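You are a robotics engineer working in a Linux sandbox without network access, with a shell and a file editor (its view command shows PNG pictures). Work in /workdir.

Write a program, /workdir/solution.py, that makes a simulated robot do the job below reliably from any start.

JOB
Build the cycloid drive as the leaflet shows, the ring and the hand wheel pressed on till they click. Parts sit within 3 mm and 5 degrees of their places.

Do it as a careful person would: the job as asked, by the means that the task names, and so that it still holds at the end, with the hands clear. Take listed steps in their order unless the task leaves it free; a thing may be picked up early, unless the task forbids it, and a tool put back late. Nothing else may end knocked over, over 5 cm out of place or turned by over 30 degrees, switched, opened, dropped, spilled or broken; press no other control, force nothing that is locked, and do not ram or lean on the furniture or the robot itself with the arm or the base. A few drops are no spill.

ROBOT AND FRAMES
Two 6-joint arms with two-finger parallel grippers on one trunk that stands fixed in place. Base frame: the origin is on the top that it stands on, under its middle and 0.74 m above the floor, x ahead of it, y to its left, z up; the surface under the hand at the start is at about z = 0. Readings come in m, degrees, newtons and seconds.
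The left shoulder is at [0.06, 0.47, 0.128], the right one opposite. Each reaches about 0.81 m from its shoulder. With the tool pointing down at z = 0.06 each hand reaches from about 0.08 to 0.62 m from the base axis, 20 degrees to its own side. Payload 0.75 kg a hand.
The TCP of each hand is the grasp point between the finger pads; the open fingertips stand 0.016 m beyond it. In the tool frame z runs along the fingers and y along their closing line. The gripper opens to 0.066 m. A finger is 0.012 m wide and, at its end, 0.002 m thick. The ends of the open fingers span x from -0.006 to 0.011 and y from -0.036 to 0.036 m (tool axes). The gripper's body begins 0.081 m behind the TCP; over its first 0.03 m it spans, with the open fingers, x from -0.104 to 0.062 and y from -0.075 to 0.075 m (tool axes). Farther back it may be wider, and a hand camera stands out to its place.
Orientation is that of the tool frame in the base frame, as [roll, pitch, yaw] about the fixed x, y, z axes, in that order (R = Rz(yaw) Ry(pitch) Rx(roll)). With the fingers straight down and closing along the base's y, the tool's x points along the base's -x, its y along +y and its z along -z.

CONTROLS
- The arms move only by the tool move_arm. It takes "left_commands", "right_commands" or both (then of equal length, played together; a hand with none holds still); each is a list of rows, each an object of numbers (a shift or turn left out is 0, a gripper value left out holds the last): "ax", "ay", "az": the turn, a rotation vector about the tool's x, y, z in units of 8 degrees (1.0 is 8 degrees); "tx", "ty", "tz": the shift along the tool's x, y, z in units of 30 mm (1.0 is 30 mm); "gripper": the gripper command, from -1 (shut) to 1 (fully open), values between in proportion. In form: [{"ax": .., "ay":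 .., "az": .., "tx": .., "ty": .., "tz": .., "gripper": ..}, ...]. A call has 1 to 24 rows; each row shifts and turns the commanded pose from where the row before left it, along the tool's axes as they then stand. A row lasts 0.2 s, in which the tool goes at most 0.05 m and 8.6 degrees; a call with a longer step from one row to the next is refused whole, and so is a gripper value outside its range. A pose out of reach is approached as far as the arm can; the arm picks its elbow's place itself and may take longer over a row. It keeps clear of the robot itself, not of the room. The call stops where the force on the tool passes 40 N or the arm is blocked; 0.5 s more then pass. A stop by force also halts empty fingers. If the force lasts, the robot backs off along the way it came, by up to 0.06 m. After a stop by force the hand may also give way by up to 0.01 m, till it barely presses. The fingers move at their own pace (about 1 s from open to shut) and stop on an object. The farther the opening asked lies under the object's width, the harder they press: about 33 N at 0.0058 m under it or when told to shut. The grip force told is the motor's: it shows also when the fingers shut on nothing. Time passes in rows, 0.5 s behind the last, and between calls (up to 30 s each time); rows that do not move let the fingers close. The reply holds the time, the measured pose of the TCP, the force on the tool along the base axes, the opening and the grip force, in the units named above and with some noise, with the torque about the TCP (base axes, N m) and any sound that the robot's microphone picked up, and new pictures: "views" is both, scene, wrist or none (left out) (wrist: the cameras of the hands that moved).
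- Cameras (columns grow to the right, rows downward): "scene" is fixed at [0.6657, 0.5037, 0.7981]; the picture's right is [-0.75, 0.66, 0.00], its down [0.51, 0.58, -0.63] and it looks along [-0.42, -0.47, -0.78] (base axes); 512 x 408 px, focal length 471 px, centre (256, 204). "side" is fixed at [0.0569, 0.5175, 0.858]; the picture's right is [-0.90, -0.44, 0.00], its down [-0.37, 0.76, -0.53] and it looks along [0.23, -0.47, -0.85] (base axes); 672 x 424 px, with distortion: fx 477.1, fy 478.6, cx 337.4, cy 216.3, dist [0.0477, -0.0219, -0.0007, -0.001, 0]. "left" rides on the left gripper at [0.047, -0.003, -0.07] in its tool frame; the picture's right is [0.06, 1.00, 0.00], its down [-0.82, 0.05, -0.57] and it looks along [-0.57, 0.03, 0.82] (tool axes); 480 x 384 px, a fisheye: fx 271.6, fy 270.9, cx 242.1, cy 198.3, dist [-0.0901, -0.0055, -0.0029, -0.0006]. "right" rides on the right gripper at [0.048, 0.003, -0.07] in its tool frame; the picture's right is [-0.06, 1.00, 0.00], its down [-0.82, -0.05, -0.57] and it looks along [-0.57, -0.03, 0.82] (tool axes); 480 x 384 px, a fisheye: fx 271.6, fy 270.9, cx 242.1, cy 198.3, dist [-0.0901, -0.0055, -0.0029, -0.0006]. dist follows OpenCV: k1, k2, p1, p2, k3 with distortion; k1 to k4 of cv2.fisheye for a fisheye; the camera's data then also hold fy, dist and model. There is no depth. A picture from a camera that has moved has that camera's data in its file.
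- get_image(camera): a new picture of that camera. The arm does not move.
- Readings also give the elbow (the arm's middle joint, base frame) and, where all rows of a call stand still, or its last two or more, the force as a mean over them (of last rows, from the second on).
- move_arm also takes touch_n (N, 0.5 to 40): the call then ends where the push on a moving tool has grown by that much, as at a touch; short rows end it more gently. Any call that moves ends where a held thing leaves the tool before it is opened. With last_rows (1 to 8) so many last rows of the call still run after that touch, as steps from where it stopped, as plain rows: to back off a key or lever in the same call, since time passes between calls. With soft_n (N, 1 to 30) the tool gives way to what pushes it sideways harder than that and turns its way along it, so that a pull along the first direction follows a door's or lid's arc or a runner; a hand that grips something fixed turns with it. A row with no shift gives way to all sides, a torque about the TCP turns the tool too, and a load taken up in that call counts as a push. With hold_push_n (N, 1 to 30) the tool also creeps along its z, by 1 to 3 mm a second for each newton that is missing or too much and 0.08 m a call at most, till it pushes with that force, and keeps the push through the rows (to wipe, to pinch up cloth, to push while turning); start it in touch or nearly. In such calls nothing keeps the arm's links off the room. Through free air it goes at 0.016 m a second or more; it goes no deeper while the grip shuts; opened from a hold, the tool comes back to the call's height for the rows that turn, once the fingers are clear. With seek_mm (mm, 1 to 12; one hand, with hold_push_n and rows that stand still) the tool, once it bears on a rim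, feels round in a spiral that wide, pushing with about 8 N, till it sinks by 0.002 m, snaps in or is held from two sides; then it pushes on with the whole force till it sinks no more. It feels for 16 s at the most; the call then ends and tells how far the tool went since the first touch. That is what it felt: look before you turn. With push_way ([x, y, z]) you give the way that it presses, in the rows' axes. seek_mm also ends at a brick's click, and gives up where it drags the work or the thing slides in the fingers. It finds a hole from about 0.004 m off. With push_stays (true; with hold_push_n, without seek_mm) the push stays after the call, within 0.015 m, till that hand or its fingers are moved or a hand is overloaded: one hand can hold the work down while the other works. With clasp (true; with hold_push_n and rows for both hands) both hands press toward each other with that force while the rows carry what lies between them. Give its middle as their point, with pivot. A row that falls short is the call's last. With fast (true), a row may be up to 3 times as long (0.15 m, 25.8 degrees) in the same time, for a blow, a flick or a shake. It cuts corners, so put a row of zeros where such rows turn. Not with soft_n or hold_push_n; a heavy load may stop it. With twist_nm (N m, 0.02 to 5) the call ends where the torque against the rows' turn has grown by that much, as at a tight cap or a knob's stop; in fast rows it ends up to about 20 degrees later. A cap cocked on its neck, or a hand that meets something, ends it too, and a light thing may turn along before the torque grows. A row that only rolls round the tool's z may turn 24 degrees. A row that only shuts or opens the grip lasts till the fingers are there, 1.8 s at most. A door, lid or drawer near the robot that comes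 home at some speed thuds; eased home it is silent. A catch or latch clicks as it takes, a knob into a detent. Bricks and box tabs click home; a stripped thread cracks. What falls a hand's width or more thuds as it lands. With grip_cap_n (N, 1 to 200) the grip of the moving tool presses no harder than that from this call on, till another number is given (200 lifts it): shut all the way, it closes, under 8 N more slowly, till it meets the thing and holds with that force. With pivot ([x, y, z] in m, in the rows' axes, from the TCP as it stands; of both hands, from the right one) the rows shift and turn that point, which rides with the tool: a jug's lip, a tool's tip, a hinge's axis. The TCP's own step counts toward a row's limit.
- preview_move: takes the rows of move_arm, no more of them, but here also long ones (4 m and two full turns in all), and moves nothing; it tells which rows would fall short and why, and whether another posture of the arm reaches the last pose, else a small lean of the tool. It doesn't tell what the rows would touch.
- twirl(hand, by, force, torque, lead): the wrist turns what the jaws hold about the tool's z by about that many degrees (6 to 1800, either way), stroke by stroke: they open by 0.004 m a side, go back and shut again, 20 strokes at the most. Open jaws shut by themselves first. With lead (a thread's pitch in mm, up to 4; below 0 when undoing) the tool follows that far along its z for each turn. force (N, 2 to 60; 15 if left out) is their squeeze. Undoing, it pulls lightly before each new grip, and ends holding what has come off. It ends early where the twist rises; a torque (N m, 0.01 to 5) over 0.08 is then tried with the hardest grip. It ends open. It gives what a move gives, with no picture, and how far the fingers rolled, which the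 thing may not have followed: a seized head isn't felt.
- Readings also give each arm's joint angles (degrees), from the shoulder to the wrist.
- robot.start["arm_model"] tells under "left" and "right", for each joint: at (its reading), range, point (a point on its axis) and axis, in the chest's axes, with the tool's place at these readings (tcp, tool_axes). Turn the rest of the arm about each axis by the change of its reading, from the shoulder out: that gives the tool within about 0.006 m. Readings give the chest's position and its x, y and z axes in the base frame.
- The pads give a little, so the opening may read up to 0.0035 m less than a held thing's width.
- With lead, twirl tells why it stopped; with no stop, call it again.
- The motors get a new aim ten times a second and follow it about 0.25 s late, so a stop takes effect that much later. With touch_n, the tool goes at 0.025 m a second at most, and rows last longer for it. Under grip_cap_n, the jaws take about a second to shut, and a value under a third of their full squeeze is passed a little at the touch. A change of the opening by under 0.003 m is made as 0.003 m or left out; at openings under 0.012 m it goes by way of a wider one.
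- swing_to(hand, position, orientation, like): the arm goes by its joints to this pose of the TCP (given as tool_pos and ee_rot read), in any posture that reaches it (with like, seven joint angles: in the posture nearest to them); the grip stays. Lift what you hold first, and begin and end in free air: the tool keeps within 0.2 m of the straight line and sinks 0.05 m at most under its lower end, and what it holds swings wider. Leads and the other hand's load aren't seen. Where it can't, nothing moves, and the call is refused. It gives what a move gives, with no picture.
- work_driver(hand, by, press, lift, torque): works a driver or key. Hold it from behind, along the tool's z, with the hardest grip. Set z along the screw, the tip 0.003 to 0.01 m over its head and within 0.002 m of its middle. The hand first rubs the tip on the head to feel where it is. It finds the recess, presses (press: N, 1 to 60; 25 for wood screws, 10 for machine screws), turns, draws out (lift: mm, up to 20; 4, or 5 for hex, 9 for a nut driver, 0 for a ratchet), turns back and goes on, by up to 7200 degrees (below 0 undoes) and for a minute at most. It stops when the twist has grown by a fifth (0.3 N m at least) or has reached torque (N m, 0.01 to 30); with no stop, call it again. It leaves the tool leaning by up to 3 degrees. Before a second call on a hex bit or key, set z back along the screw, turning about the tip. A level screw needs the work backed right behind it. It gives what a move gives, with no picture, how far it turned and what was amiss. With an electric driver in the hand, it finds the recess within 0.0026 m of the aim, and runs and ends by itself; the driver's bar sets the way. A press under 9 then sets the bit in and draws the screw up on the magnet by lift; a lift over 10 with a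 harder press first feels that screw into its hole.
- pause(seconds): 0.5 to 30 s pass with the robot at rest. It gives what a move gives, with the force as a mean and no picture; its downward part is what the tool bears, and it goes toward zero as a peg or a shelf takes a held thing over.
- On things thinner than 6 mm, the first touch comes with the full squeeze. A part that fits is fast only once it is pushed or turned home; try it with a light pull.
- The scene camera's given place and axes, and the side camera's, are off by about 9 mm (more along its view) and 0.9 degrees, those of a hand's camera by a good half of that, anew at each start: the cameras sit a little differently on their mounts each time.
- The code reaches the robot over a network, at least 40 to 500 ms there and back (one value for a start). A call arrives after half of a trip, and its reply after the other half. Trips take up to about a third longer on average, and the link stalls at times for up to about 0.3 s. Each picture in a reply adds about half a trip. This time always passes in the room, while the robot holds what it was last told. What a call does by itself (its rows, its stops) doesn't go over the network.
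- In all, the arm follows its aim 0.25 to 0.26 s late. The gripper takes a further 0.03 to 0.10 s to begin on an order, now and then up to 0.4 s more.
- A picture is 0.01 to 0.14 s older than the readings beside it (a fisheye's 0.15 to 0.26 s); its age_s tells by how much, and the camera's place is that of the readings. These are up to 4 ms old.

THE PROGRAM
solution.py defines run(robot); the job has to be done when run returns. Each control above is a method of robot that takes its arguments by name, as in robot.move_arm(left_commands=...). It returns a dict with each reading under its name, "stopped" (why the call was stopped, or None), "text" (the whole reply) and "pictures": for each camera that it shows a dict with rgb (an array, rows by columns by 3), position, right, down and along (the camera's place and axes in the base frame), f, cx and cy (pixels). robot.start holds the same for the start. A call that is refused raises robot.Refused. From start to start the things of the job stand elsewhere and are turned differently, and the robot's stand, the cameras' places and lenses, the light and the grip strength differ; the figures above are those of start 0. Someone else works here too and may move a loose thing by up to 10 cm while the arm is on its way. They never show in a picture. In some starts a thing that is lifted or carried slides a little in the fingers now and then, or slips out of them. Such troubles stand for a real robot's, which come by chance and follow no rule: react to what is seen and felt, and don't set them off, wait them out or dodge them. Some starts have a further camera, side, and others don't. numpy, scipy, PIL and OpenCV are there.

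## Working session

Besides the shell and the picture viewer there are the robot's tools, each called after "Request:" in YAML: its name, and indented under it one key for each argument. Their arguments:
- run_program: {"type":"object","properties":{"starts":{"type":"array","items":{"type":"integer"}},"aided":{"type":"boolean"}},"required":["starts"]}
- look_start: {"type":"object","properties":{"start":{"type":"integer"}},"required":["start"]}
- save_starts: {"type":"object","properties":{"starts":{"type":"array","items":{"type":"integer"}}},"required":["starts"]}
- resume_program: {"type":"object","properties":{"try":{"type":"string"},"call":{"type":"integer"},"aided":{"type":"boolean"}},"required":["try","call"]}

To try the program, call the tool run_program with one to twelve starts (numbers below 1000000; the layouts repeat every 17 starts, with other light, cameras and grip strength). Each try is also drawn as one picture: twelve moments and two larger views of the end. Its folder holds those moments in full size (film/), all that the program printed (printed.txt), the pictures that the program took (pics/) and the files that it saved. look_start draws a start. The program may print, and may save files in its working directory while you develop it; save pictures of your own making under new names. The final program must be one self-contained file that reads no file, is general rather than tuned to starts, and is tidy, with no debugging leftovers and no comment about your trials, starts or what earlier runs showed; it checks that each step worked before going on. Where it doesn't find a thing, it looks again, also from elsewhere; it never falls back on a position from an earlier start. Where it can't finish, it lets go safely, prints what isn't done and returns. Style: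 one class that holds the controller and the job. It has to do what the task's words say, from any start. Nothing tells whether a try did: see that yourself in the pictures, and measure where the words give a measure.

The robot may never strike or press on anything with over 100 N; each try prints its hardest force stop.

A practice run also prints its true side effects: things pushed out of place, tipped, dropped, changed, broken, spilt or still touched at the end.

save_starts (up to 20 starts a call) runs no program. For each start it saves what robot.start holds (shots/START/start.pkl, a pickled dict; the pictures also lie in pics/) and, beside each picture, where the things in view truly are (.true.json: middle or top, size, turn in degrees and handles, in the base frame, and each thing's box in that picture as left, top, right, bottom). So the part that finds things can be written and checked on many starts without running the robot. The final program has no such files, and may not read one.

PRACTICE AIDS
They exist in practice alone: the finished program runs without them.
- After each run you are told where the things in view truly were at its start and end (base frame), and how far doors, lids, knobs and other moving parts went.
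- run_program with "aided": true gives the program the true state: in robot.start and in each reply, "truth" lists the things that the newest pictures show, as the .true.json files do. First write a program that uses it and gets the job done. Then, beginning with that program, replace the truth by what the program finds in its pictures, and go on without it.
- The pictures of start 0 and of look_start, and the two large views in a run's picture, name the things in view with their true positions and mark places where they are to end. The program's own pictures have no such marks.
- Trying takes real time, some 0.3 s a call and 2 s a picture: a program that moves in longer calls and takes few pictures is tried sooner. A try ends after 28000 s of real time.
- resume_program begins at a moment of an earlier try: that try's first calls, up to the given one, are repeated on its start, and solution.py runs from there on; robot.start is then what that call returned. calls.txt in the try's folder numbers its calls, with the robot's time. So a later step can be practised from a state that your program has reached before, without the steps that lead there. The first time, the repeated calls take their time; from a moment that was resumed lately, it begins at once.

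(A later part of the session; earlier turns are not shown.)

```bash
cd /workdir && cat dev/p2_parts.py
```

```text
# ---------------------------------------------------------------- the parts

PINS = round_of(7, 45)
PLATE, PIN_TOP, THROW = 10, 36, 3.5
SHAFT = prism([circle(6)], 10, 40.6, RED, 'tvso')


def pin(radius, top, x=0., y=0.):
    return [prism([circle(radius - 0.07, x, y)], top - 1.3, top - 0.3, LIGHT, 'tc'),
            prism([circle(radius, x, y)], PLATE, top - 1.3, DARK, 'b')]


def ramp(value, low, high):
    return ((value - low) / (high - low)).clip(0, 1)


# Colour tests on the logarithms of red/green, blue/green and brightness, relative to the table.
def is_dark(red, blue, light):
    return ramp(-light, 0.2, 0.4) * ramp(red + blue, -0.04, 0.08) * ramp(-abs(red - blue), -0.4, -0.25)


def is_white(red, blue, light):
    return ramp(red + blue, 0.02, 0.16) * ramp(light, -0.2, 0.05) * ramp(-abs(red - blue), -0.3, -0.2)


def is_red(red, blue, light):
    return ramp(red, 0.4, 0.7) * ramp(blue, -0.6, -0.4)


def is_yellow(red, blue, light):
    return ramp(-blue, 0.4, 0.7) * ramp(red, -0.1, 0.1)


def is_green(red, blue, light):
    return ramp(-red, 0.15, 0.35) * ramp(-blue, 0.1, 0.3)


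def is_blue(red, blue, light):
    return ramp(blue - red, 0.5, 0.9)


def is_bluish(red, blue, light):
    return ramp(blue - red, 0.08, 0.35) * ramp(blue, 0.05, 0.2)


def is_base(*colours):
    return np.max([test(*colours) for test in (is_dark, is_yellow, is_green, is_blue)], 0)


def holds(point, turns, start=0.):
    return [(*point, start + i * TURN / turns) for i in range(turns)]


# What is known of each kind of part, in its own frame, whose origin lies under its axis:
#   period  the turn after which it looks the same (0: any)
#   lies    the height of its foot where it is found
#   bands   the height of its middle, the radii between which its colour is, and those where it is not
#   holds   places of the fingertips, each with a turn of the hand
#   width   the gap of the fingers that hold it; play: how much more they open to pass over it
#   leeway  how far off the fingers may be as they pass over it
#   seat    x and z of its place on the base
#   gates   heights of its foot at which it threads onto something, each with a shift in x and a leeway
KINDS = {kind.name: kind for kind in (
    Record(name='base', period=TURN, radius=88, height=PIN_TOP, lies=0, colour=is_base, bands=(9, 0, 58, 90, 100),
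           shape=[prism([polygon([(-62, -62), (62, -62), (62, 62), (-62, 62)])], 3.3, PLATE, DARK, 'tb')]
           + pin(2.5, 30) + [solid for x, y in PINS for solid in pin(3.5, PIN_TOP, x, y)]),
    Record(name='roller', period=0, radius=8, height=18, lies=0, colour=is_white, bands=(16, 4, 8, 12, 18),
           shape=[prism([circle(7.88), circle(4.2)], 0, 17.8, WHITE, 'tc')],
           holds=holds((0, 0, 6), 24), width=16, play=12, leeway=1.2, seat=(0, PLATE), gates=[(PIN_TOP, 0, 0.45)]),
    Record(name='cam', period=TURN, radius=13, height=42, lies=0, colour=is_red, bands=(18, 0, 6, 26, 32),
           shape=[prism([circle(9.6, THROW)], 0.5, 10, RED, 'tbv'), SHAFT],
           holds=holds((0, 0, 27), 24), width=12, play=14, leeway=1.2, seat=(0, PLATE), gates=[(30, 0, 0.4)]),
    Record(name='bearing', period=0, radius=16, height=10, lies=0, colour=is_bluish, bands=(10, 11, 15, 19, 25),
           shape=[prism([circle(16), circle(10)], 0, 9.6), prism([circle(14.5), circle(11.5)], 9.6, 10, BLUE, 'ts')],
           holds=holds((0, 0, 4), 24), width=32, play=10, leeway=1.2, seat=(THROW, PLATE),
           gates=[(52, -2.5, 1.2), (20, 0, 0.35)]),
    Record(name='disc', period=TURN / 6, radius=40, height=10, lies=9, colour=is_yellow, bands=(17, 18, 34, 47, 55),
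           shape=[prism([cycloid(7, 45, 8.35, THROW), circle(16.2)]
                        + [circle(6.8, *at) for at in round_of(6, 26.5, 30 * DEG)], 0.4, 10, YELLOW, 'tcb')],
           holds=holds((0, 0, 5.8), 6), width=44, play=6.5, leeway=0.45, seat=(THROW, PLATE),
           gates=[(28, 0, 0.5), (20, 0, 0.35)]),
    Record(name='flange', period=TURN / 3, radius=33, height=27, lies=0, colour=is_blue, bands=(22, 7, 13, 40, 46),
           shape=[prism([circle(12.8), circle(6.5)], 14.6, 26.5, BLUE, 'tc')]
           + [prism([spoke(a * DEG, 26.5, 8.5, 6.5)], 8.5, 14.6, BLUE, 'tb') for a in (30, 150, 270)],
           holds=holds((0, 0, 18), 24), width=26, play=12, leeway=1.2, seat=(0, 11.5), gates=[(44, 0, 0.35)]),
    Record(name='ring', period=TURN / 7, radius=54, height=6, lies=9, colour=is_green, bands=(14, 38, 52, 60, 67),
           shape=[prism([circle(53.9), circle(36.4)] + [circle(4.15, *at) for at in PINS], 0.3, 6, GREEN, 'tcb')],
           holds=[(x, y, 0.8, np.arctan2(y, x) + side * TURN / 4)
                  for x, y in round_of(7, 45, TURN / 14) for side in (-1, 1)],
           width=17.5, play=10, leeway=1, seat=(0, 28), gates=[(PIN_TOP, 0, 0.4)]),
    Record(name='wheel', period=TURN / 8, radius=20, height=18, lies=0, colour=is_dark, bands=(12, 0, 16, 27, 33),
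           shape=[prism([knob(8, 18.8, 0.94)], 4, 16.8, DARK, 'tb')],
           holds=holds((0, 0, 5.5), 8), width=37, play=12, leeway=1, seat=(0, 40), gates=[(52, 0, 0.35)]))}
BASE, ROLLER, CAM, BEARING, DISC, FLANGE, RING, WHEEL = KINDS.values()
PARTS = (ROLLER, CAM, BEARING, DISC, FLANGE, RING, WHEEL)       # in the leaflet's order
ON_SHAFT = (FLANGE, WHEEL)                                      # rubbed along its shaft, these turn the cam

# Shapes that suit certain views better: a roller in the hand or fallen over, the cam sunk in its
# bearing, and the end of its shaft as a landmark on the base.
WHOLE_ROLLER = [prism([circle(7.88), circle(4.2)], 0.4, 17.8, WHITE, 'tcbv')]
SUNK_CAM = [prism([circle(9.7, THROW)], 9, 10, RED_ON_BLUE, 'ts'), SHAFT]
SHAFT_END = [prism([circle(6)], 40, 50.6, RED, 'tv')]

SHAFT_HOLDS = holds((0, 0, 41), 12)     # on the base, over the flange
ROCK = 20 * DEG                         # a turn of the cam to either side that takes up the disc's play
FLANGE_PLAY = 3.5 * DEG                 # how far from its middle a turning cam drags the flange along


def whole(kind):
    return WHOLE_ROLLER if kind is ROLLER else kind.shape


def open_gap(kind):
    """The gap with which the fingers pass over a part."""
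    return (kind.width + kind.play) * MM


def bulk(kind):
    """Points that fill a part."""
    across = np.linspace(-kind.radius, kind.radius, 15)
    points = lattice(across, across, np.arange(1, kind.height, 2.5)) * MM
    return points[np.any([inside([solid], points) & (points[:, 2] > solid.foot) for solid in kind.shape], 0)]


def top_of(kind, T):
    """The greatest height of a part at this pose."""
    return T[2, 3] + (max(kind.height * T[2, 2], 0) + kind.radius * np.sin(tilt_of(T))) * MM


def in_place(kind, T):
    """Whether a part with this pose relative to its seat sits there. Cam and wheel are turned right later."""
    turn = abs(wrap(yaw_of(T), kind.period)) if kind.period else 0
    return (np.hypot(*T[:2, 3]) < 2.2 * MM and abs(T[2, 3]) < 3.5 * MM and tilt_of(T) < 5 * DEG
            and turn < (15 if kind in (CAM, WHEEL) else 6) * DEG)


def postures(kind):
    """The ways in which a fallen part may lie, as poses about its middle."""
    tilts = ((0, 1), (12, 6), (25, 10), (40, 12)) + ((65, 12), (90, 24)) * (kind.height > kind.radius / 2)
    spins = np.linspace(0, kind.period, int(kind.period * kind.radius / 9) + 1, endpoint=False)
    return [flat(yaw=way) @ pose(turn=(0, tilt * DEG, 0)) @ flat(yaw=spin - way, z=-kind.height * MM / 2)
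            for tilt, count in tilts for way in np.arange(count) * TURN / count for spin in spins]


# The leaflet's stand, seen from the middle of its front edge: width, depth, height, lean of its face.
LEAFLET = Record(width=0.42, depth=0.193, height=0.265, lean=0.55)
TABLE = np.array([[-0.14, -0.56], [0.62, 0.56]])    # the part of the table within reach
FEET = [np.zeros(2)] + [SHOULDER[hand][:2] for hand in HANDS]       # where the robot stands on it
ASIDE = 0.575                                       # farther to the side than this there may be a wall


def behind_leaflet(points):
    """Signed distances of points, given in the leaflet's frame, from the five planes that bound it."""
    return points @ LEAFLET_PLANES[:, :3].T + LEAFLET_PLANES[:, 3]


LEAFLET_PLANES = np.array([np.array([-1, 0, LEAFLET.lean, 0]) / np.hypot(1, LEAFLET.lean), [1, 0, 0, -LEAFLET.depth],
                           [0, 1, 0, -LEAFLET.width / 2], [0, -1, 0, -LEAFLET.width / 2], [0, 0, 1, -LEAFLET.height]])

# Points on the bulk of a hand, and balls (x, y, z, radius) round the post between the arms.
HAND_BULK = np.vstack([lattice([-0.104, -0.05, 0, 0.062], [-0.075, 0, 0.075], [-0.081, -0.12]),
                       lattice([-0.14], [-0.03, 0.03], [-0.11, -0.16]), lattice([-0.04, 0.04], [-0.04, 0.04], [-0.2]),
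                       [(0.06, 0, -0.06)]])
POST = np.array([(0, 0, 0.0, 0.046), (0, 0, 0.025, 0.046), (0, 0, 0.06, 0.04)]
                + [(-0.45 * (z - 0.07), 0, z, 0.028) for z in np.arange(0.09, 0.5, 0.03)])

# Where a hand surveys the table: bearing and distance from its shoulder, and its lean away from it.
STATIONS = ((20, 0.3, 10), (55, 0.42, 10), (78, 0.42, 10), (92, 0.3, -3),
            (120, 0.21, -20), (70, 0.24, -18), (30, 0.2, -20))

# Level offsets with which a tight fit is tried in turn.
PECKS = [(0, 0)] * 3 + round_of(4, 0.6 * MM) + [(0, 0)] + round_of(6, 1.1 * MM, 0.5) + round_of(6, 1.7 * MM)
# The pushes of each try: how deep they aim, how deep a held part has to get, and how far to the near side.
PUSHES = ((5 * MM, 3.2 * MM, 0.3), (8 * MM, 4.2 * MM, 0.7))

LEANS = np.array([0, 7, -7, 14, -14, 21, -21]) * DEG
STEEP_LEANS = np.array([28, -28, 35, -35, 42, -42]) * DEG
OVERHEAD = 8 * DEG      # from this lean on the camera looks along the cam's shaft and can't tell its turn
WEDGING = 16 * DEG      # from this lean on the fingers wedge in the disc's holes


def unsuited(kind, lean):
    """The extra cost of taking a part with a lean that doesn't suit it."""
    return 4 * (kind is CAM and lean > OVERHEAD) + 30 * (kind is DISC and abs(lean) > WEDGING)


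def grasp(hold, lean):
    """The tool's pose in a part's frame, leaning about the closing line of the fingers."""
    x, y, z, yaw = hold
    return flat(x * MM, y * MM, yaw, z * MM) @ pose(turn=(0, lean, 0)) @ DOWN @ pose(-TIP)


def finger_points(gap):
    ridge = np.array([(0, 2, 16), (10, 2, 16), (-6, 9, 0), (13, 9, 0), (-13, 17, -18), (17, 17, -18),
                      (0, 35, -32), (0, 55, -48)]) * MM + [0, gap / 2, 0]
    return np.vstack([ridge, ridge * [1, -1, 1]])


def finger_bulk(gap):
    """Points that fill the lower part of both fingers."""
    points = lattice(np.arange(-12.5, 18, 2.5), np.arange(0, 18, 2), np.arange(-17, 17, 3)) * MM
    points = points[(np.c_[points, np.ones(len(points))] @ FINGER_PLANES[0].T).max(1) < 0.3 * MM] + [0, gap / 2, 0]
    return np.vstack([points, points * [1, -1, 1]])


# ---------------------------------------------------------------- finding things by colour

def colours_at(view, points):
    """Colour logarithms where the points (rows by columns) appear, and which of them are in sight."""
    if view.colours is None:
        image = np.log(cv2.GaussianBlur(view.rgb, (0, 0), 0.8) + 10)
        view.colours = np.dstack([image[..., 0] - image[..., 1], image[..., 2] - image[..., 1], image.mean(2)])
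        top = lattice(np.arange(-0.05, 0.45, 0.01), np.arange(-0.4, 0.4, 0.01), [0])
        colours, seen = colours_at(view, top[None])
        table = colours[:, seen].T
        if len(table) > 20:
            table = table[table[:, 2] >= np.percentile(table[:, 2], 30)]
            table = table[table[:, :2].sum(1) <= np.percentile(table[:, :2].sum(1), 70)]
            view.colours -= np.median(table, 0)
    P = carry(inv(view.T), points)
    uv = project(view, P)
    seen = in_picture(view, uv) & (P[..., 2] > 0.02)
    if view.hand:
        seen[seen] = ~behind_fingers(carry(view.mount, P[seen]), view.mount[:3, 3], view.gap - 2 * MM)
    return np.moveaxis(sample(view.colours, uv), -1, 0), seen


def spots(views, kind, area, leaflet=None, lift=0.):
    """Places within the area where the views have the kind's colour in its size: rows of score, x, y."""
    level, *radii = np.array(kind.bands) * MM
    step = max(1.5 * MM, radii[1] / 14)
    xs, ys = (np.arange(low - radii[3], high + radii[3], step) for low, high in area.T)
    points = lattice(xs, ys, [level + lift]).reshape(len(xs), len(ys), 3)
    match, sight = np.zeros((2, len(xs), len(ys)), np.float32)
    for view in views:
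        colours, seen = colours_at(view, points)
        eye = view.T[:3, 3]
        seen &= np.linalg.norm(points[..., :2] - eye[:2], axis=2) < 1.5 * eye[2]
        if leaflet is not None:
            seen[seen] = ~behind(LEAFLET_PLANES, carry(inv(leaflet), points[seen]), carry(inv(leaflet), eye))
        match += kind.colour(*colours) * seen
        sight += seen
    grid = np.arange(-int(radii[3] / step), int(radii[3] / step) + 1) * step
    distance = np.hypot(grid[:, None], grid)
    score = 0
    for sign, inner, outer, least in ((1, *radii[:2], 0.6), (-1, *radii[2:], 0.35)):
        band = ((distance >= inner) & (distance <= outer)).astype(np.float32)
        sums = [cv2.filter2D(image, -1, band / band.sum(), borderType=cv2.BORDER_CONSTANT) for image in (match, sight)]
        score = score + np.where(sums[1] > least, sign * sums[0] / sums[1].clip(least), -1)
    score = score.astype(np.float32)
    peaks = (score >= cv2.dilate(score, np.ones((len(grid) // 2 | 1,) * 2))) & (score > 0.35)
    return distinct(np.c_[score[peaks], points[peaks][:, :2]], [], radii[2])


def base_spots(view, area, leaflet):
    """Like spots for the base, without the robot and the floor behind it, which are as dark."""
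    return distinct([row for row in spots([view], BASE, area, leaflet) if row[1] > 0], FEET, 0.12)


def distinct(rows, known, least):
    """Of rows that begin with score, x and y, best first, those apart from better ones and from known places."""
    found = []
    for row in sorted(rows, key=lambda row: -row[0]):
        if all(np.linalg.norm(row[1:3] - place) > least for place in known + [other[1:3] for other in found]):
            found.append(row)
    return found


def against_leaflet(view, points, leaflet):
    """Which points a view has in front of the leaflet, whose pictures can pass for parts."""
    points, eye = carry(inv(leaflet), points), carry(inv(leaflet), view.T[:3, 3])
    return behind(LEAFLET_PLANES - [0, 0, 0, 0.005], eye + (points - eye) * eye[2] / (eye[2] - points[..., 2:]), eye)


def find_leaflet(views):
    """The pose of the leaflet's stand: where paper stands behind bare table in all the views."""
    half = LEAFLET.width / 2
    face = lattice([0], np.linspace(-half + 0.008, half - 0.008, 15), [0.008, 0.03, 0.07])
    face[:, 0] = LEAFLET.lean * face[:, 2]
    bare = np.vstack([lattice([-0.008, -0.03], np.linspace(-half, half, 15), [0]),
                      lattice([0, 0.02], [-half - 0.05, -half - 0.012, half + 0.012, half + 0.05], [0])])
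    best = np.array([0.45, 0, 0])
    for span in ((0.15, 0.2, 0.3), (0.024, 0.04, 0.08), (0.006, 0.01, 0.02)):
        tries = best + lattice(*(np.linspace(-s, s, n) for s, n in zip(span, (15, 11, 7))))
        points = np.stack([carry(flat(*at), np.vstack([face, bare])) for at in tries])
        score = 0
        for view in views:
            (red, blue, light), seen = colours_at(view, points)
            paper = np.tanh((red + blue - 0.08) / 0.04) * (abs(red + blue) < 0.3) * (light > -0.45) * seen
            score = score + paper[:, :len(face)].sum(1) - paper[:, len(face):].sum(1)
        best = tries[score.argmax()]
    return flat(*best)


def outline_in(view, shape, others=()):
    """Gives the shape's edges that the view shows at a pose; others, which may hide them, are
    (shape, pose, attached), with the pose in the shape's frame if attached, else in the camera's."""
    def outline(T):
        edges = edges_of(shape, inv(T)[:3, 3])
        P = carry(T, edges[:, :3] + 0.6 * MM * edges[:, 6:9])
        keep = in_picture(view, project(view, P))
        if view.hand:
            keep &= ~behind_fingers(carry(view.mount, P), view.mount[:3, 3], view.gap)
        for other, where, attached in others:
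            back = inv(T @ where if attached else where)
            keep &= ~hidden(other, carry(back, P), back[:3, 3])
        return edges[keep]
    return outline


def search(view, outline, guess, reach, turns):
    """The level shifts within reach and the turns of the guess whose edges suit the picture, best first."""
    shifts = lattice(*[np.linspace(-reach, reach, 13)] * 2, [0])
    blur = max(1, reach / 9 * view.f[0] / np.linalg.norm(guess[:3, 3]))
    found = []
    for turn in turns:
        T = guess @ flat(yaw=turn)
        edges = outline(T)
        if len(edges) >= 14:
            scores = edge_scores(view, edges, T, shifts, blur)
            found.append((scores.max(), T @ pose(shifts[scores.argmax()])))
    return [T for _, T in sorted(found, key=lambda entry: -entry[0])]


# ---------------------------------------------------------------- calibration

ARM_TERMS = 18      # 6 joint offsets, 6 terms of sag, 6 for the camera's mount
ARM_DOUBT = np.r_[np.array([1.5, 1.5, 1.5, 3, 3, 3]) * DEG, [0.04] * 6, [5 * MM] * 3, [0.45 * DEG] * 3]
UNMODELLED = spread(0.4, 0.5, 0.2, 0.12)


def sighting(fit, doubt):
    """Weights and offset of a fit's residual, allowing for a further doubt about the pose."""
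    soften = np.linalg.inv(np.linalg.cholesky(np.eye(6) + fit.root @ doubt @ fit.root.T))
    return Record(T=fit.T, root=soften @ fit.root, rest=soften @ fit.rest, settled=False)
```

```bash
cd /workdir && cat dev/p3_class.py
```

```text
class Trouble(Exception):
    """A step did not work out; the text says how."""


class CycloidBuilder:
    """The controller of both arms and the job."""

    def __init__(self, robot):
        self.robot = robot
        self.arms = []
        for i, hand in enumerate(HANDS):
            start = read_pose(robot.start, hand)
            self.arms.append(Record(
                name=hand, terms=slice(i * ARM_TERMS, (i + 1) * ARM_TERMS), command=start, held=None, parked=False,
                mount=inv(start) @ view_of(robot.start['pictures'][hand]).T, calibrated=False, anchored=False,
                lead=np.zeros((6, 2)), lead_doubt=np.array([np.diag([b / 4, b / 4]) ** 2 for b in DEAD_BAND])))
        self.clicked = False    # whether the part that is being put in has clicked
        self.note(robot.start)
        # The unknowns of the calibration: both arms' terms, then x, y and yaw of each mark.
        self.first_guess = np.zeros(2 * ARM_TERMS)
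        self.first_doubt = np.tile(ARM_DOUBT, 2)
        self.terms = self.first_guess.copy()
        self.doubt = np.diag(self.first_doubt ** 2)
        self.sightings = []
        self.leaflet = None
        self.base = None
        self.loose = []         # parts on the table
        self.rests = []         # the stands from which parts were taken
        self.built = []         # parts on the base, with their poses in its frame
        self.flops = []         # the arms and leans of the last tries to take a part, if they failed
        self.surveys = 0
        self.rocked = 0.        # how far the cam has been turned aside on purpose
        self.ready = self.base_lost = self.upset = False

    # ------------------------------------------------------------ calibration

    def tool(self, arm, q=None):
        """The true pose of the tool at these joint readings."""
        q = arm.q if q is None else q
        return chain(arm.name, q + misreading(arm.name, q) @ self.terms[arm.terms][:12])[0]

    def mount(self, arm):
        return arm.mount @ twist(self.terms[arm.terms][12:])

    def aim(self, arm, T):
        """The joint readings at which the tool truly has this pose."""
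        q = joints_for(arm.name, T)
        return q - misreading(arm.name, q - self.terms[arm.terms][:6]) @ self.terms[arm.terms][:12]

    def new_mark(self, T, height, level_doubt, yaw_doubt):
        """Adds a thing that stands still near T to the unknowns."""
        mark = Record(terms=slice(len(self.terms), len(self.terms) + 3), height=height)
        place, doubt = [T[0, 3], T[1, 3], yaw_of(T)], np.array([level_doubt, level_doubt, yaw_doubt])
        self.terms, self.first_guess = np.r_[self.terms, place], np.r_[self.first_guess, place]
        self.first_doubt = np.r_[self.first_doubt, doubt]
        self.doubt = np.pad(self.doubt, (0, 3))
        self.doubt[mark.terms, mark.terms] = np.diag(doubt ** 2)
        return mark

    def expect(self, arm, q, mark):
        """Pose of a mark (None: the tool) in the camera's frame, and how it depends on the unknowns."""
        errors = misreading(arm.name, q)
        q = q + errors @ self.terms[arm.terms][:12]
        tool = chain(arm.name, q)[0]
        camera = tool @ self.mount(arm)
        T = tool if mark is None else flat(*self.terms[mark.terms], mark.height)
        J = np.zeros((6, len(self.terms)))
        own, axes = J[:, arm.terms], camera[:3, :3]
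        own[:3, 12:15], own[3:, 15:] = -axes, -axes
        own[:3, 15:] = -np.cross(axes.T, T[:3, 3] - camera[:3, 3]).T
        if mark is not None:
            own[:, :12] = -joint_effects(arm.name, q, T[:3, 3]) @ errors
            J[[0, 1, 5], mark.terms] = np.eye(3)
        return inv(camera) @ T, np.kron(np.eye(2), T[:3, :3].T) @ J

    def learn(self, view, mark, fit, rounds=1, unturned=False):
        """Adds a fit to the sightings; if unturned, without what it says about the thing's yaw."""
        doubt = spread(0.1, 0.1, 0.08, 0.08) if mark is None else UNMODELLED + unturned * spread(0.5, 2, 1, 1000)
        self.sightings.append((view.arm, view.q, mark, sighting(fit, doubt)))
        if unturned:
            self.sightings[-1][3].T = fit.T @ flat(yaw=self.terms[mark.terms][2] - yaw_of(view.T @ fit.T))
            self.sightings[-1][3].rest *= 0
        self.solve(rounds)
        self.place_view(view)

    def solve(self, rounds):
        """Solves for all unknowns from all sightings, giving little weight to those that disagree."""
        for _ in range(rounds):
            rows, misses = [], []
            for arm, q, mark, seen in self.sightings:
                T, J = self.expect(arm, q, mark)
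                miss = seen.root @ untwist(inv(seen.T) @ T) + seen.rest
                weight = 1 / np.sqrt(1 + miss @ miss / 20) if seen.settled else 1
                rows.append(weight * seen.root @ J)
                misses.append(weight * miss)
                seen.settled = True
            J, stiffness = np.vstack(rows), 1 / self.first_doubt ** 2
            self.doubt = np.linalg.inv(J.T @ J + np.diag(stiffness))
            self.terms -= self.doubt @ (J.T @ np.concatenate(misses) + stiffness * (self.terms - self.first_guess))

    def place_view(self, view):
        view.mount = self.mount(view.arm)
        view.T = self.tool(view.arm, view.q) @ view.mount
        return view

    def calibrate_mount(self, arm):
        """Finds where the camera sits on the hand from the outline of the open fingers."""
        view = self.look(arm)
        edges, guess = finger_edges(view.gap), inv(view.mount)
        shifts = lattice(*[np.arange(-13.5, 14, 1.5) * MM] * 3)
        guess = guess @ pose(shifts[edge_scores(view, edges, guess, shifts, 2.5).argmax()])
        fit = fit_pose(view, lambda T: edges, guess, spread(5, 5, 0.6, 0.6), (10, 6, 4, 3, 2, 2))
        if fit is None or fit.share < 0.6:
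            raise Trouble(f'the {arm.name} camera does not show its fingers clearly')
        self.learn(view, None, fit, rounds=3)

    def calibrate(self, arm):
        """Looks at the base from many sides, which shows how the arm's joints are misread."""
        tours = zip(np.linspace(-150, 150, 9), (0, 18, -18) * 3, (0.19, 0.16, 0.22) * 3)
        good = 0
        for roll, side, distance in sorted(tours, key=lambda tour: tour[0] * -np.sign(arm.q[5] + 1e-9)):
            viewpoint = self.viewpoint(arm, self.base.T[:3, 3], distance, roll * DEG, side * DEG)
            if viewpoint.cost < np.inf:
                self.travel(arm, viewpoint.T, FULL_GAP)
                good += self.see_base(self.look(arm))
        if good < 4:
            raise Trouble(f'the {arm.name} camera hardly sees the base')
        arm.calibrated = True

    # ------------------------------------------------------------ moving

    def note(self, reply):
        for arm in self.arms:
            arm.q = joints_for(arm.name, read_pose(reply, arm.name))
            arm.gap, arm.joints = reply[arm.name + '_finger_gap'], reply[arm.name + '_joint angles']
        heard = ''.join(line for line in reply.get('text', '').split('\n') if line.startswith('heard'))
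        self.clicked |= 'snap' in heard or 'click' in heard

    def send(self, arm, rows, **options):
        try:
            reply = self.robot.move_arm(**{arm.name + '_commands': rows}, **options)
        except self.robot.Refused as refusal:
            raise Trouble(f'a move was refused: {refusal}')
        self.note(reply)
        if reply['stopped']:
            self.lose_track(arm)
        return reply

    def lose_track(self, arm):
        """After the robot has moved its own aim, counts it from where the arm stands."""
        arm.command, arm.anchored = chain(arm.name, arm.q)[0], False

    def anchor(self, arm):
        """Gives the robot its aim outright, in free air: rows only shift it, and their errors add up."""
        T = chain(arm.name, arm.q + friction(arm.name, arm.q)[:, 0])[0]
        turn = Rotation.from_matrix(T[:3, :3]).as_euler('xyz', degrees=True)
        try:
            reply = self.robot.swing_to(hand=arm.name, position=T[:3, 3].tolist(), orientation=turn.tolist(),
                                        like=list(arm.joints))
        except self.robot.Refused:
            return
        self.note(reply)
        arm.command, arm.anchored = T, not reply['stopped']

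    def drive(self, arm, goals, speed=0.04, gap=None, free=True):
        """Moves through joint goals. The command leads each joint by its friction, then eases off so
        that nothing creeps. What the joints miss in free air corrects the lead."""
        path, ways = [arm.q], []
        for goal in goals:
            poses = [chain(arm.name, q)[0] for q in np.linspace(path[-1], goal, 5)]
            steps = np.array([untwist(inv(A) @ B) for A, B in zip(poses, poses[1:])]).reshape(4, 2, 3)
            count = int((4 * np.linalg.norm(steps, axis=2) / [speed, 7.5 * DEG]).max()) + 1
            shares = np.arange(1, count + 1) / count
            shares = np.r_[shares[:-1], 1 - 0.3 / count, 1] if count > 2 else shares
            change = goal - path[-1]
            path += list(path[-1] + shares[:, None] * change)
            ways += [np.sign(change) * (abs(change) > 0.04 * DEG)] * len(shares)
        bias, band = np.array([friction(arm.name, q) + arm.lead for q in path[1:]]).transpose(2, 0, 1)
        commands = path[1:] + bias + ways * band
        commands[:-1] += (np.diff(path, axis=0)[:-1] / 0.2 * LAG).clip(-DEG, DEG)
        commands = list(commands)
        commands += [commands[-1], commands[-1], path[-1] + bias[-1]]
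        rows = []
        for q in commands:
            start, end = arm.command, chain(arm.name, q)[0]
            step = untwist(inv(start) @ end)
            count = int(max(np.linalg.norm(step[:3]) / 0.048, np.linalg.norm(step[3:]) / (8.4 * DEG))) + 1
            poses = [start @ twist(step * i / count) for i in range(count + 1)]
            rows += [row_between(A, B) for A, B in zip(poses, poses[1:])]
            arm.command = end
        if gap is not None:
            rows[0]['gripper'] = min(2 * gap / FULL_GAP - 1, 1.)
        for i in range(0, len(rows), 24):
            reply = self.send(arm, rows[i:i + 24])
            if reply['stopped']:
                raise Trouble(f'the {arm.name} arm was stopped: {reply["stopped"]}')
        if free and arm.anchored:
            self.adapt_lead(arm, ways[-1], path[-1] - arm.q, np.linalg.norm(path[-1] - path[0]))

    def adapt_lead(self, arm, ways, misses, travelled):
        for lead, doubt, way, miss, usual in zip(arm.lead, arm.lead_doubt, ways, misses, DEAD_BAND):
            doubt += np.eye(2) * (usual * (0.02 + 0.15 * min(travelled, 1))) ** 2
            if way:
                gain = doubt @ [1, way] / ([1, way] @ doubt @ [1, way] + (DEG * (0.14 + min(travelled, 0.3))) ** 2)
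                lead[:] = (lead + gain * miss).clip(-0.6 * usual, 0.6 * usual)
                doubt -= np.outer(gain, [1, way] @ doubt)

    def nearest(self, arm, T, point, height=0.):
        """Joints that bring a point of the tool to its place at pose T, and what it misses now. The heavy
        joints can't make small steps well: where it will do they stay, and the wrist makes up for them."""
        goal = self.aim(arm, T)
        effects = joint_effects(arm.name, joints_for(arm.name, T), carry(T, point))
        miss = effects @ (goal - arm.q)
        for staying in ([0, 1, 2], [0, 2], [0]):
            change = np.zeros(6)
            change[staying] = (arm.q - goal)[staying]
            change[3:] = -np.linalg.solve(effects[[0, 1, 5], 3:], (effects @ change)[[0, 1, 5]])
            left = effects @ change
            if abs(left[2]) < max(0.8 * height, 0.5 * MM) and np.linalg.norm(left[3:]) < 0.6 * DEG:
                return goal + change, miss
        return goal, miss

    def settle(self, arm, T, point=TIP, level=0.5 * MM, height=1.2 * MM, tries=12):
        """Brings a point of the tool to its place at pose T. Each try lands a little off, by chance,
        so the longer it takes, the less closely it has to land."""
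        for slack in 1 + 0.13 * np.arange(tries):
            goal, miss = self.nearest(arm, T, point, height)
            if max(np.hypot(*miss[:2]) / level, abs(miss[2]) / height, np.linalg.norm(miss[3:]) / DEG) < slack:
                return
            self.drive(arm, [goal], speed=0.015)

    def grip(self, arm, gap, force=200):
        self.send(arm, [{'gripper': min(2 * gap / FULL_GAP - 1, 1.)}], grip_cap_n=force)

    def summit(self):
        """The height of what is built so far."""
        return max([PIN_TOP * MM] + [top_of(part.kind, part.seat) for part in self.built])

    def assembly(self):
        """The kinds and poses of the base and its parts, from the bottom up."""
        return [(BASE, self.base.T)] + [(part.kind, self.base.T @ part.seat) for part in self.built]

    def on_base(self, place):
        return (abs(carry(inv(self.base.T), [*place, 0])[:2]) < 0.062).all()

    def clearance(self, arm, T, gap, spared=()):
        """The least room round the hand and its load at this pose, less a margin for the bulky part."""
        fine = finger_points(gap)
        if arm.held:
            rim = np.c_[round_of(10, arm.held.kind.radius * MM), np.zeros(10)]
            fine = np.vstack([fine, carry(arm.held.in_hand, rim)])
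        waist, lean = joints_for(arm.name, T)[:2]
        elbow = SHOULDER[arm.name] + about_z(waist) @ about_y(lean)[:, 2] * UPPER_ARM[2]
        points = np.vstack([elbow, carry(T, HAND_BULK), carry(T, fine)])
        margin = np.r_[np.full(1 + len(HAND_BULK), 0.012), np.zeros(len(fine))]
        room = np.minimum(np.where(margin > 0, points[:, 2], 1.), ASIDE - abs(points[:, 1]))
        room = np.minimum(room, (np.linalg.norm(points[:, None] - POST[:, :3], axis=2) - POST[:, 3]).min(1))
        if self.leaflet is not None:
            distances = behind_leaflet(carry(inv(self.leaflet), points))
            room = np.min([room, distances.max(1) - 0.004, -distances[:, 1]], 0)
        posts = [(*SHOULDER[hand][:2], 0.068, 0.18) for hand in HANDS]
        posts += [(*thing.T[:2, 3], thing.kind.radius * MM, top_of(thing.kind, thing.T))
                  for thing in self.loose if not any(thing is other for other in spared)]
        if self.base is not None:
            outside = (abs(carry(inv(self.base.T), points)[:, :2]) - 0.062).max(1)
            off_base = np.minimum(np.maximum(outside, points[:, 2] - PLATE * MM), np.maximum(
                np.linalg.norm(points[:, :2] - self.base.T[:2, 3], axis=1) - 0.055, points[:, 2] - self.summit()))
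            working = any(self.base is other for other in spared)
            room = np.minimum(room, np.where(working & (margin == 0), 1., off_base))
        posts = np.array(posts)
        beside = np.linalg.norm(points[:, None, :2] - posts[:, :2], axis=2) - posts[:, 2]
        return (np.minimum(room, np.maximum(beside, points[:, 2:] - posts[:, 3]).min(1)) - margin).min()

    def strain(self, arm, T, gap, spared=(), least=0.001):
        """What a pose costs: infinite if it is out of reach or hits something, else the less the roomier."""
        stretch = np.linalg.norm(wrist_of(arm.name, T))
        if stretch > REACH:
            return np.inf
        q = self.aim(arm, T)
        slack = np.minimum(q - JOINT_LOW, JOINT_HIGH - q).min()
        room = self.clearance(arm, T, gap, spared) - least if slack > 0 else 0
        if room <= 0:
            return np.inf
        return (3 * ramp(stretch, REACH - 0.035, REACH) ** 2 + 2 * ramp(-slack, -12 * DEG, 0)
                + 6 * ramp(-room, -0.015, 0) ** 2 + ramp(-room, -0.04, 0))

    def aloft(self, arm, q, height, radius):
        """The joints with the tool at least that high and drawn in to that distance from the shoulder."""
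        T = self.tool(arm, q)
        T[2, 3] = max(T[2, 3], height)
        wrist = wrist_of(arm.name, T)
        radius = min(radius, np.sqrt(max((REACH - 0.005) ** 2 - wrist[2] ** 2, 0.04)))
        T[:2, 3] -= wrist[:2] * max(0, 1 - radius / np.hypot(*wrist[:2]))
        return self.aim(arm, T)

    def travel(self, arm, T, gap=None):
        """Takes the hand through free air to a pose, with the other arm out of the way."""
        for other in self.arms:
            if other is not arm:
                self.park(other)
        arm.parked = False
        self.fly(arm, self.aim(arm, T), gap)

    def fly(self, arm, goal, gap=None):
        def room(q):
            return self.clearance(arm, self.tool(arm, q), max(arm.gap, gap or 0))

        enough = min(room(arm.q), room(goal), 0.02 if arm.calibrated else 0.04) - 0.003
        routes = [[goal]] + [[self.aloft(arm, q, height, radius) for q in (arm.q, goal)] + [goal]
                             for radius, height in product((1, 0.4, 0.3), (0.12, 0.2, 0.3))]
        rooms = []
        for route in routes:
            rooms.append(min(room(q) for a, b in zip([arm.q] + route, route) for q in np.linspace(a, b, 14)))
            if rooms[-1] >= enough:
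                break
        self.drive(arm, routes[int(np.argmax(rooms))], 0.022 if arm.held else 0.04, gap)
        self.anchor(arm)

    def station(self, arm, bearing, radius, height, lean):
        """A pose high over the table, at a bearing from straight ahead toward the other arm."""
        yaw = bearing * (1 if arm.name == 'right' else -1)
        return flat(*SHOULDER[arm.name][:2], yaw) @ pose((radius, 0, height), (0, -lean, 0)) @ DOWN

    def park(self, arm):
        if not arm.parked:
            self.fly(arm, self.aim(arm, self.station(arm, 0, 0.24, 0.22, 0)))
            arm.parked = True

    def viewpoint(self, arm, target, distance, roll, side=0.):
        """A safe pose with about this roll of the hand, from which the camera has the target in plain sight."""
        to_target = target - SHOULDER[arm.name]
        sight = self.mount(arm)[:3, 3] + distance * np.array([-0.26, 0, 0.966])
        best = Record(cost=np.inf, arm=arm)
        for lean, turn in product(np.arange(-10, 51, 10) * DEG, (0, -20 * DEG, 20 * DEG)):
            T = (pose(target, (0, 0, np.arctan2(to_target[1], to_target[0]))) @ pose(turn=(side, -lean, 0))
                 @ DOWN @ flat(yaw=roll + turn) @ pose(-sight))
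            cost = self.strain(arm, T, FULL_GAP, least=0.01 if arm.calibrated else 0.025) + 2 * (abs(lean) + abs(turn))
            if cost < best.cost:
                best.cost, best.T = cost, T
        return best

    # ------------------------------------------------------------ seeing

    def look(self, arm):
        reply = self.send(arm, [{'tx': 0.}], views='wrist')
        view = view_of(reply['pictures'][arm.name])
        view.hand, view.arm, view.q, view.gap = arm.name, arm, arm.q, arm.gap
        return self.place_view(view)

    def look_round(self, target, distance):
        """Gives views of a place from three sides, one by one, with whichever arm is better placed."""
        for roll, side in ((0, 0), (110, 15), (-110, -15)):
            options = [self.viewpoint(arm, target, distance, roll * DEG, side * DEG) for arm in self.arms]
            best = min(options, key=lambda option: option.cost + 2 * option.arm.parked)
            if best.cost < np.inf:
                self.travel(best.arm, best.T, FULL_GAP)
                yield self.look(best.arm)

    def outline(self, view, thing):
        """The outline of a thing in a view, less what the base, its parts and the part in the hand hide."""
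        shape, others = thing.kind.shape, []
        if thing is self.base:
            shape = shape + SHAFT_END * any(part.kind is CAM for part in self.built)
            others = [(part.kind.shape, part.seat, True) for part in self.built]
        elif thing.place != 'table':
            shape, base = whole(thing.kind) if thing.place == 'fallen' else shape, inv(view.T) @ self.base.T
            others = [(part.kind.shape, base @ part.seat, False) for part in self.built if part is not thing]
            others.append((BASE.shape, base, False))
        if view.arm.held and view.arm.held is not thing:
            others.append((view.arm.held.kind.shape, inv(view.mount) @ view.arm.held.in_hand, False))
        return outline_in(view, shape, others)

    def measure(self, view, thing, least=0.55):
        """Refines the pose of a thing that stands where its mark has it. Tells whether it was there."""
        if thing.place == 'fallen':
            return self.follow([view], thing, spread(1.5, 1.5, 3, 3), 6) > 0.45
        guess, J = self.expect(view.arm, view.q, thing.mark)
        doubt = J @ self.doubt @ J.T + UNMODELLED
        unsure = np.sqrt(np.trace(doubt[:3, :3]) + doubt[5, 5] * (thing.kind.radius * MM) ** 2)
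        span = np.clip(2 * unsure * view.f[0] / np.linalg.norm(guess[:3, 3]), 4, 16)
        fit = fit_pose(view, self.outline(view, thing), guess, doubt, np.geomspace(span, 2, 5))
        return self.accept(view, thing, fit, thing.mark, least)

    def accept(self, view, thing, fit, mark, least=0.55):
        if fit is None or fit.share < least:
            return False
        self.learn(view, mark, fit, rounds=1 if view.arm.calibrated else 4)
        thing.mark, thing.T = mark, turned_like(view.T @ fit.T, thing.T, thing.kind.period)
        return True

    def follow(self, views, thing, doubt, span):
        """Refines the pose of a fallen part, view by view. Gives the mean share of its edges found."""
        shares = []
        for view in views:
            fit = fit_pose(view, self.outline(view, thing), inv(view.T) @ thing.T, doubt, np.geomspace(span, 2, 4))
            shares.append(fit.share if fit else 0.4)
            if shares[-1] > 0.4:
                thing.T = view.T @ fit.T
                doubt = np.linalg.inv(np.linalg.inv(doubt) + fit.root.T @ fit.root) + spread(0.7, 0.7, 1, 1)
        return np.mean(shares)

    def recognise(self, view, thing, x, y):
        """The best fit of a thing near a place, however it is turned."""
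        kind, outline = thing.kind, self.outline(view, thing)
        period = TURN / 4 if kind is BASE else kind.period
        count = int(period * kind.radius / 4.5) + 1
        guess = inv(view.T) @ flat(x, y, yaw_of(thing.T), thing.foot)
        found = search(view, outline, guess, 12 * MM, (np.arange(count) - count // 2) * period / count)
        found = found[:8 if kind.name == 'cam' else 1]
        if kind is BASE:
            found = [T @ flat(yaw=i * period) for T in found for i in range(4)]
        doubt = spread(4, 1.5, 0.4, 20 if period else 0.1) if view.arm.calibrated else spread(8, 12, 4, 8)
        span = max(4, (3 if view.arm.calibrated else 7) * MM * view.f[0] / np.linalg.norm(guess[:3, 3]))
        fits = [fit_pose(view, outline, T, doubt, np.geomspace(span, 2, 6)) for T in found]
        return max(filter(None, fits), key=lambda fit: fit.share, default=None)

    def candidates(self, view, kind, area, known=()):
        """The loose parts of a kind that a view shows within an area, or where known ones were, best first."""
        places = [row for row in spots([view], kind, area, self.leaflet)[:8] if row[0] > 0.5]
        found = []
        for score, x, y, foot in [(*row, kind.lies * MM) for row in places] + [(1, *t.T[:2, 3], t.foot) for t in known]:
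            if self.on_base((x, y)):
                continue
            thing = Record(kind=kind, place='table', T=flat(x, y), foot=foot)
            fit = self.recognise(view, thing, x, y)
            if fit and fit.share > 0.55:
                thing.T = view.T @ fit.T
                thing.foot = kind.lies * MM * (thing.T[2, 3] > kind.lies * MM / 2)
                found.append(Record(thing=thing, view=view, fit=fit, score=score * fit.share))
        found.sort(key=lambda seen: -seen.fit.share)
        return [seen for i, seen in enumerate(found)
                if all(apart(seen.thing.T, other.thing.T) > 0.014 for other in found[:i])]

    def restock(self, view, kind, near):
        """Updates the loose parts of a kind round a place from a view. Gives those that it shows."""
        shown = []
        close = [thing for thing in self.loose if thing.kind is kind and apart(thing.T, near) < 0.014]
        for seen in self.candidates(view, kind, near[:2, 3] + [[-0.13], [0.13]], close):
            known = [thing for thing in self.loose if thing.kind is kind and apart(thing.T, seen.thing.T) < 0.014]
            thing = known[0] if known else seen.thing
            if seen.fit.share > (0.6 if known else 0.7):
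                thing.foot = seen.thing.foot
                self.accept(view, thing, seen.fit, self.new_mark(seen.thing.T, thing.foot, 0.05, 0.3))
                self.loose += [] if known else [thing]
                shown.append(thing)
        return shown

    def see_base(self, view, anew=False):
        """Updates the base's pose from a view. Anew: it may have shifted since it was last seen."""
        base = self.base
        if anew:
            base.mark = self.new_mark(base.T, 0., 3 * MM, 2 * DEG)
        if self.measure(view, base):
            return True
        for _, x, y in base_spots(view, base.T[:2, 3] + [[-0.13], [0.13]], self.leaflet)[:2]:
            fit = self.recognise(view, base, x, y)
            if fit and fit.share > 0.65:
                return self.accept(view, base, fit, self.new_mark(view.T @ fit.T, 0., 0.05, 0.3))
        return bool(self.built) and self.measure(view, base, 0.45)      # parts on it make its pins hard to see

    def survey(self, arm):
        """Pictures of the arm's half of the table from high up; each time with the hand turned another way."""
        roll = flat(yaw=(0, 50, -50)[self.surveys // 2 % 3] * DEG)
        self.surveys += 1
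        views = []
        for bearing, radius, lean in STATIONS:
            T = self.station(arm, bearing * DEG, radius, 0.25, lean * DEG)
            self.travel(arm, T @ roll if self.strain(arm, T @ roll, FULL_GAP, least=0.02) < np.inf else T, FULL_GAP)
            views.append(self.look(arm))
        return views

    def find_base(self, views):
        if self.base is None:
            self.base = Record(kind=BASE, place='table', T=flat(1, 0), foot=0.)
        found = [(*row, view) for view in views for row in base_spots(view, TABLE, self.leaflet)[:2]]
        found.sort(key=lambda row: -row[0])
        fits = [(self.recognise(view, self.base, x, y), view) for _, x, y, view in found[:5]]
        fits = sorted((entry for entry in fits if entry[0]), key=lambda entry: -entry[0].good.sum() * entry[0].share)
        for fit, view in fits:
            if self.accept(view, self.base, fit, self.new_mark(view.T @ fit.T, 0., 0.1, 0.3)):
                return
        raise Trouble('the base is not in sight')

    def regain_base(self):
        """Looks for the base round its last place, then all over the table."""
        if not any(self.see_base(view, anew=True) for view in self.look_round(self.base.T[:3, 3], 0.26)):
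            self.find_base([view for arm in self.arms for view in self.survey(arm)])
        self.base_lost = False

    def take_stock(self, views):
        """Lists the loose parts that the views show. Those seen by both arms tie the arms' frames together."""
        self.loose = []
        for kind in PARTS:
            groups = []
            for seen in (seen for view in views for seen in self.candidates(self.place_view(view), kind, TABLE)):
                group = next((group for group in groups if apart(group[0].thing.T, seen.thing.T) < 0.02), None)
                groups.append([seen]) if group is None else group.append(seen)
            groups.sort(key=lambda group: -sum(seen.score ** 3 for seen in group))
            for group in groups[:len(self.seats(kind))]:
                group.sort(key=lambda seen: seen.score)
                thing = group[-1].thing
                mark = self.new_mark(thing.T, thing.foot, 0.05, 0.3)
                for seen in group:
                    if seen.score > 0.7:
                        self.learn(seen.view, mark, seen.fit, rounds=0, unturned=True)
                thing.mark = mark
                self.loose.append(thing)
        self.solve(2)
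        for thing in self.loose + [self.base]:
            thing.T = flat(*self.terms[thing.mark.terms], thing.foot)

    def get_ready(self):
        for arm in self.arms:
            self.anchor(arm)
            self.calibrate_mount(arm)
        views = [view for arm in self.arms for view in self.survey(arm)]
        self.leaflet = find_leaflet(views)
        self.find_base(views)
        for arm in self.arms[::-1]:
            self.calibrate(arm)
        self.leaflet = find_leaflet([self.place_view(view) for view in views])
        self.take_stock(views)
        self.ready = True
```

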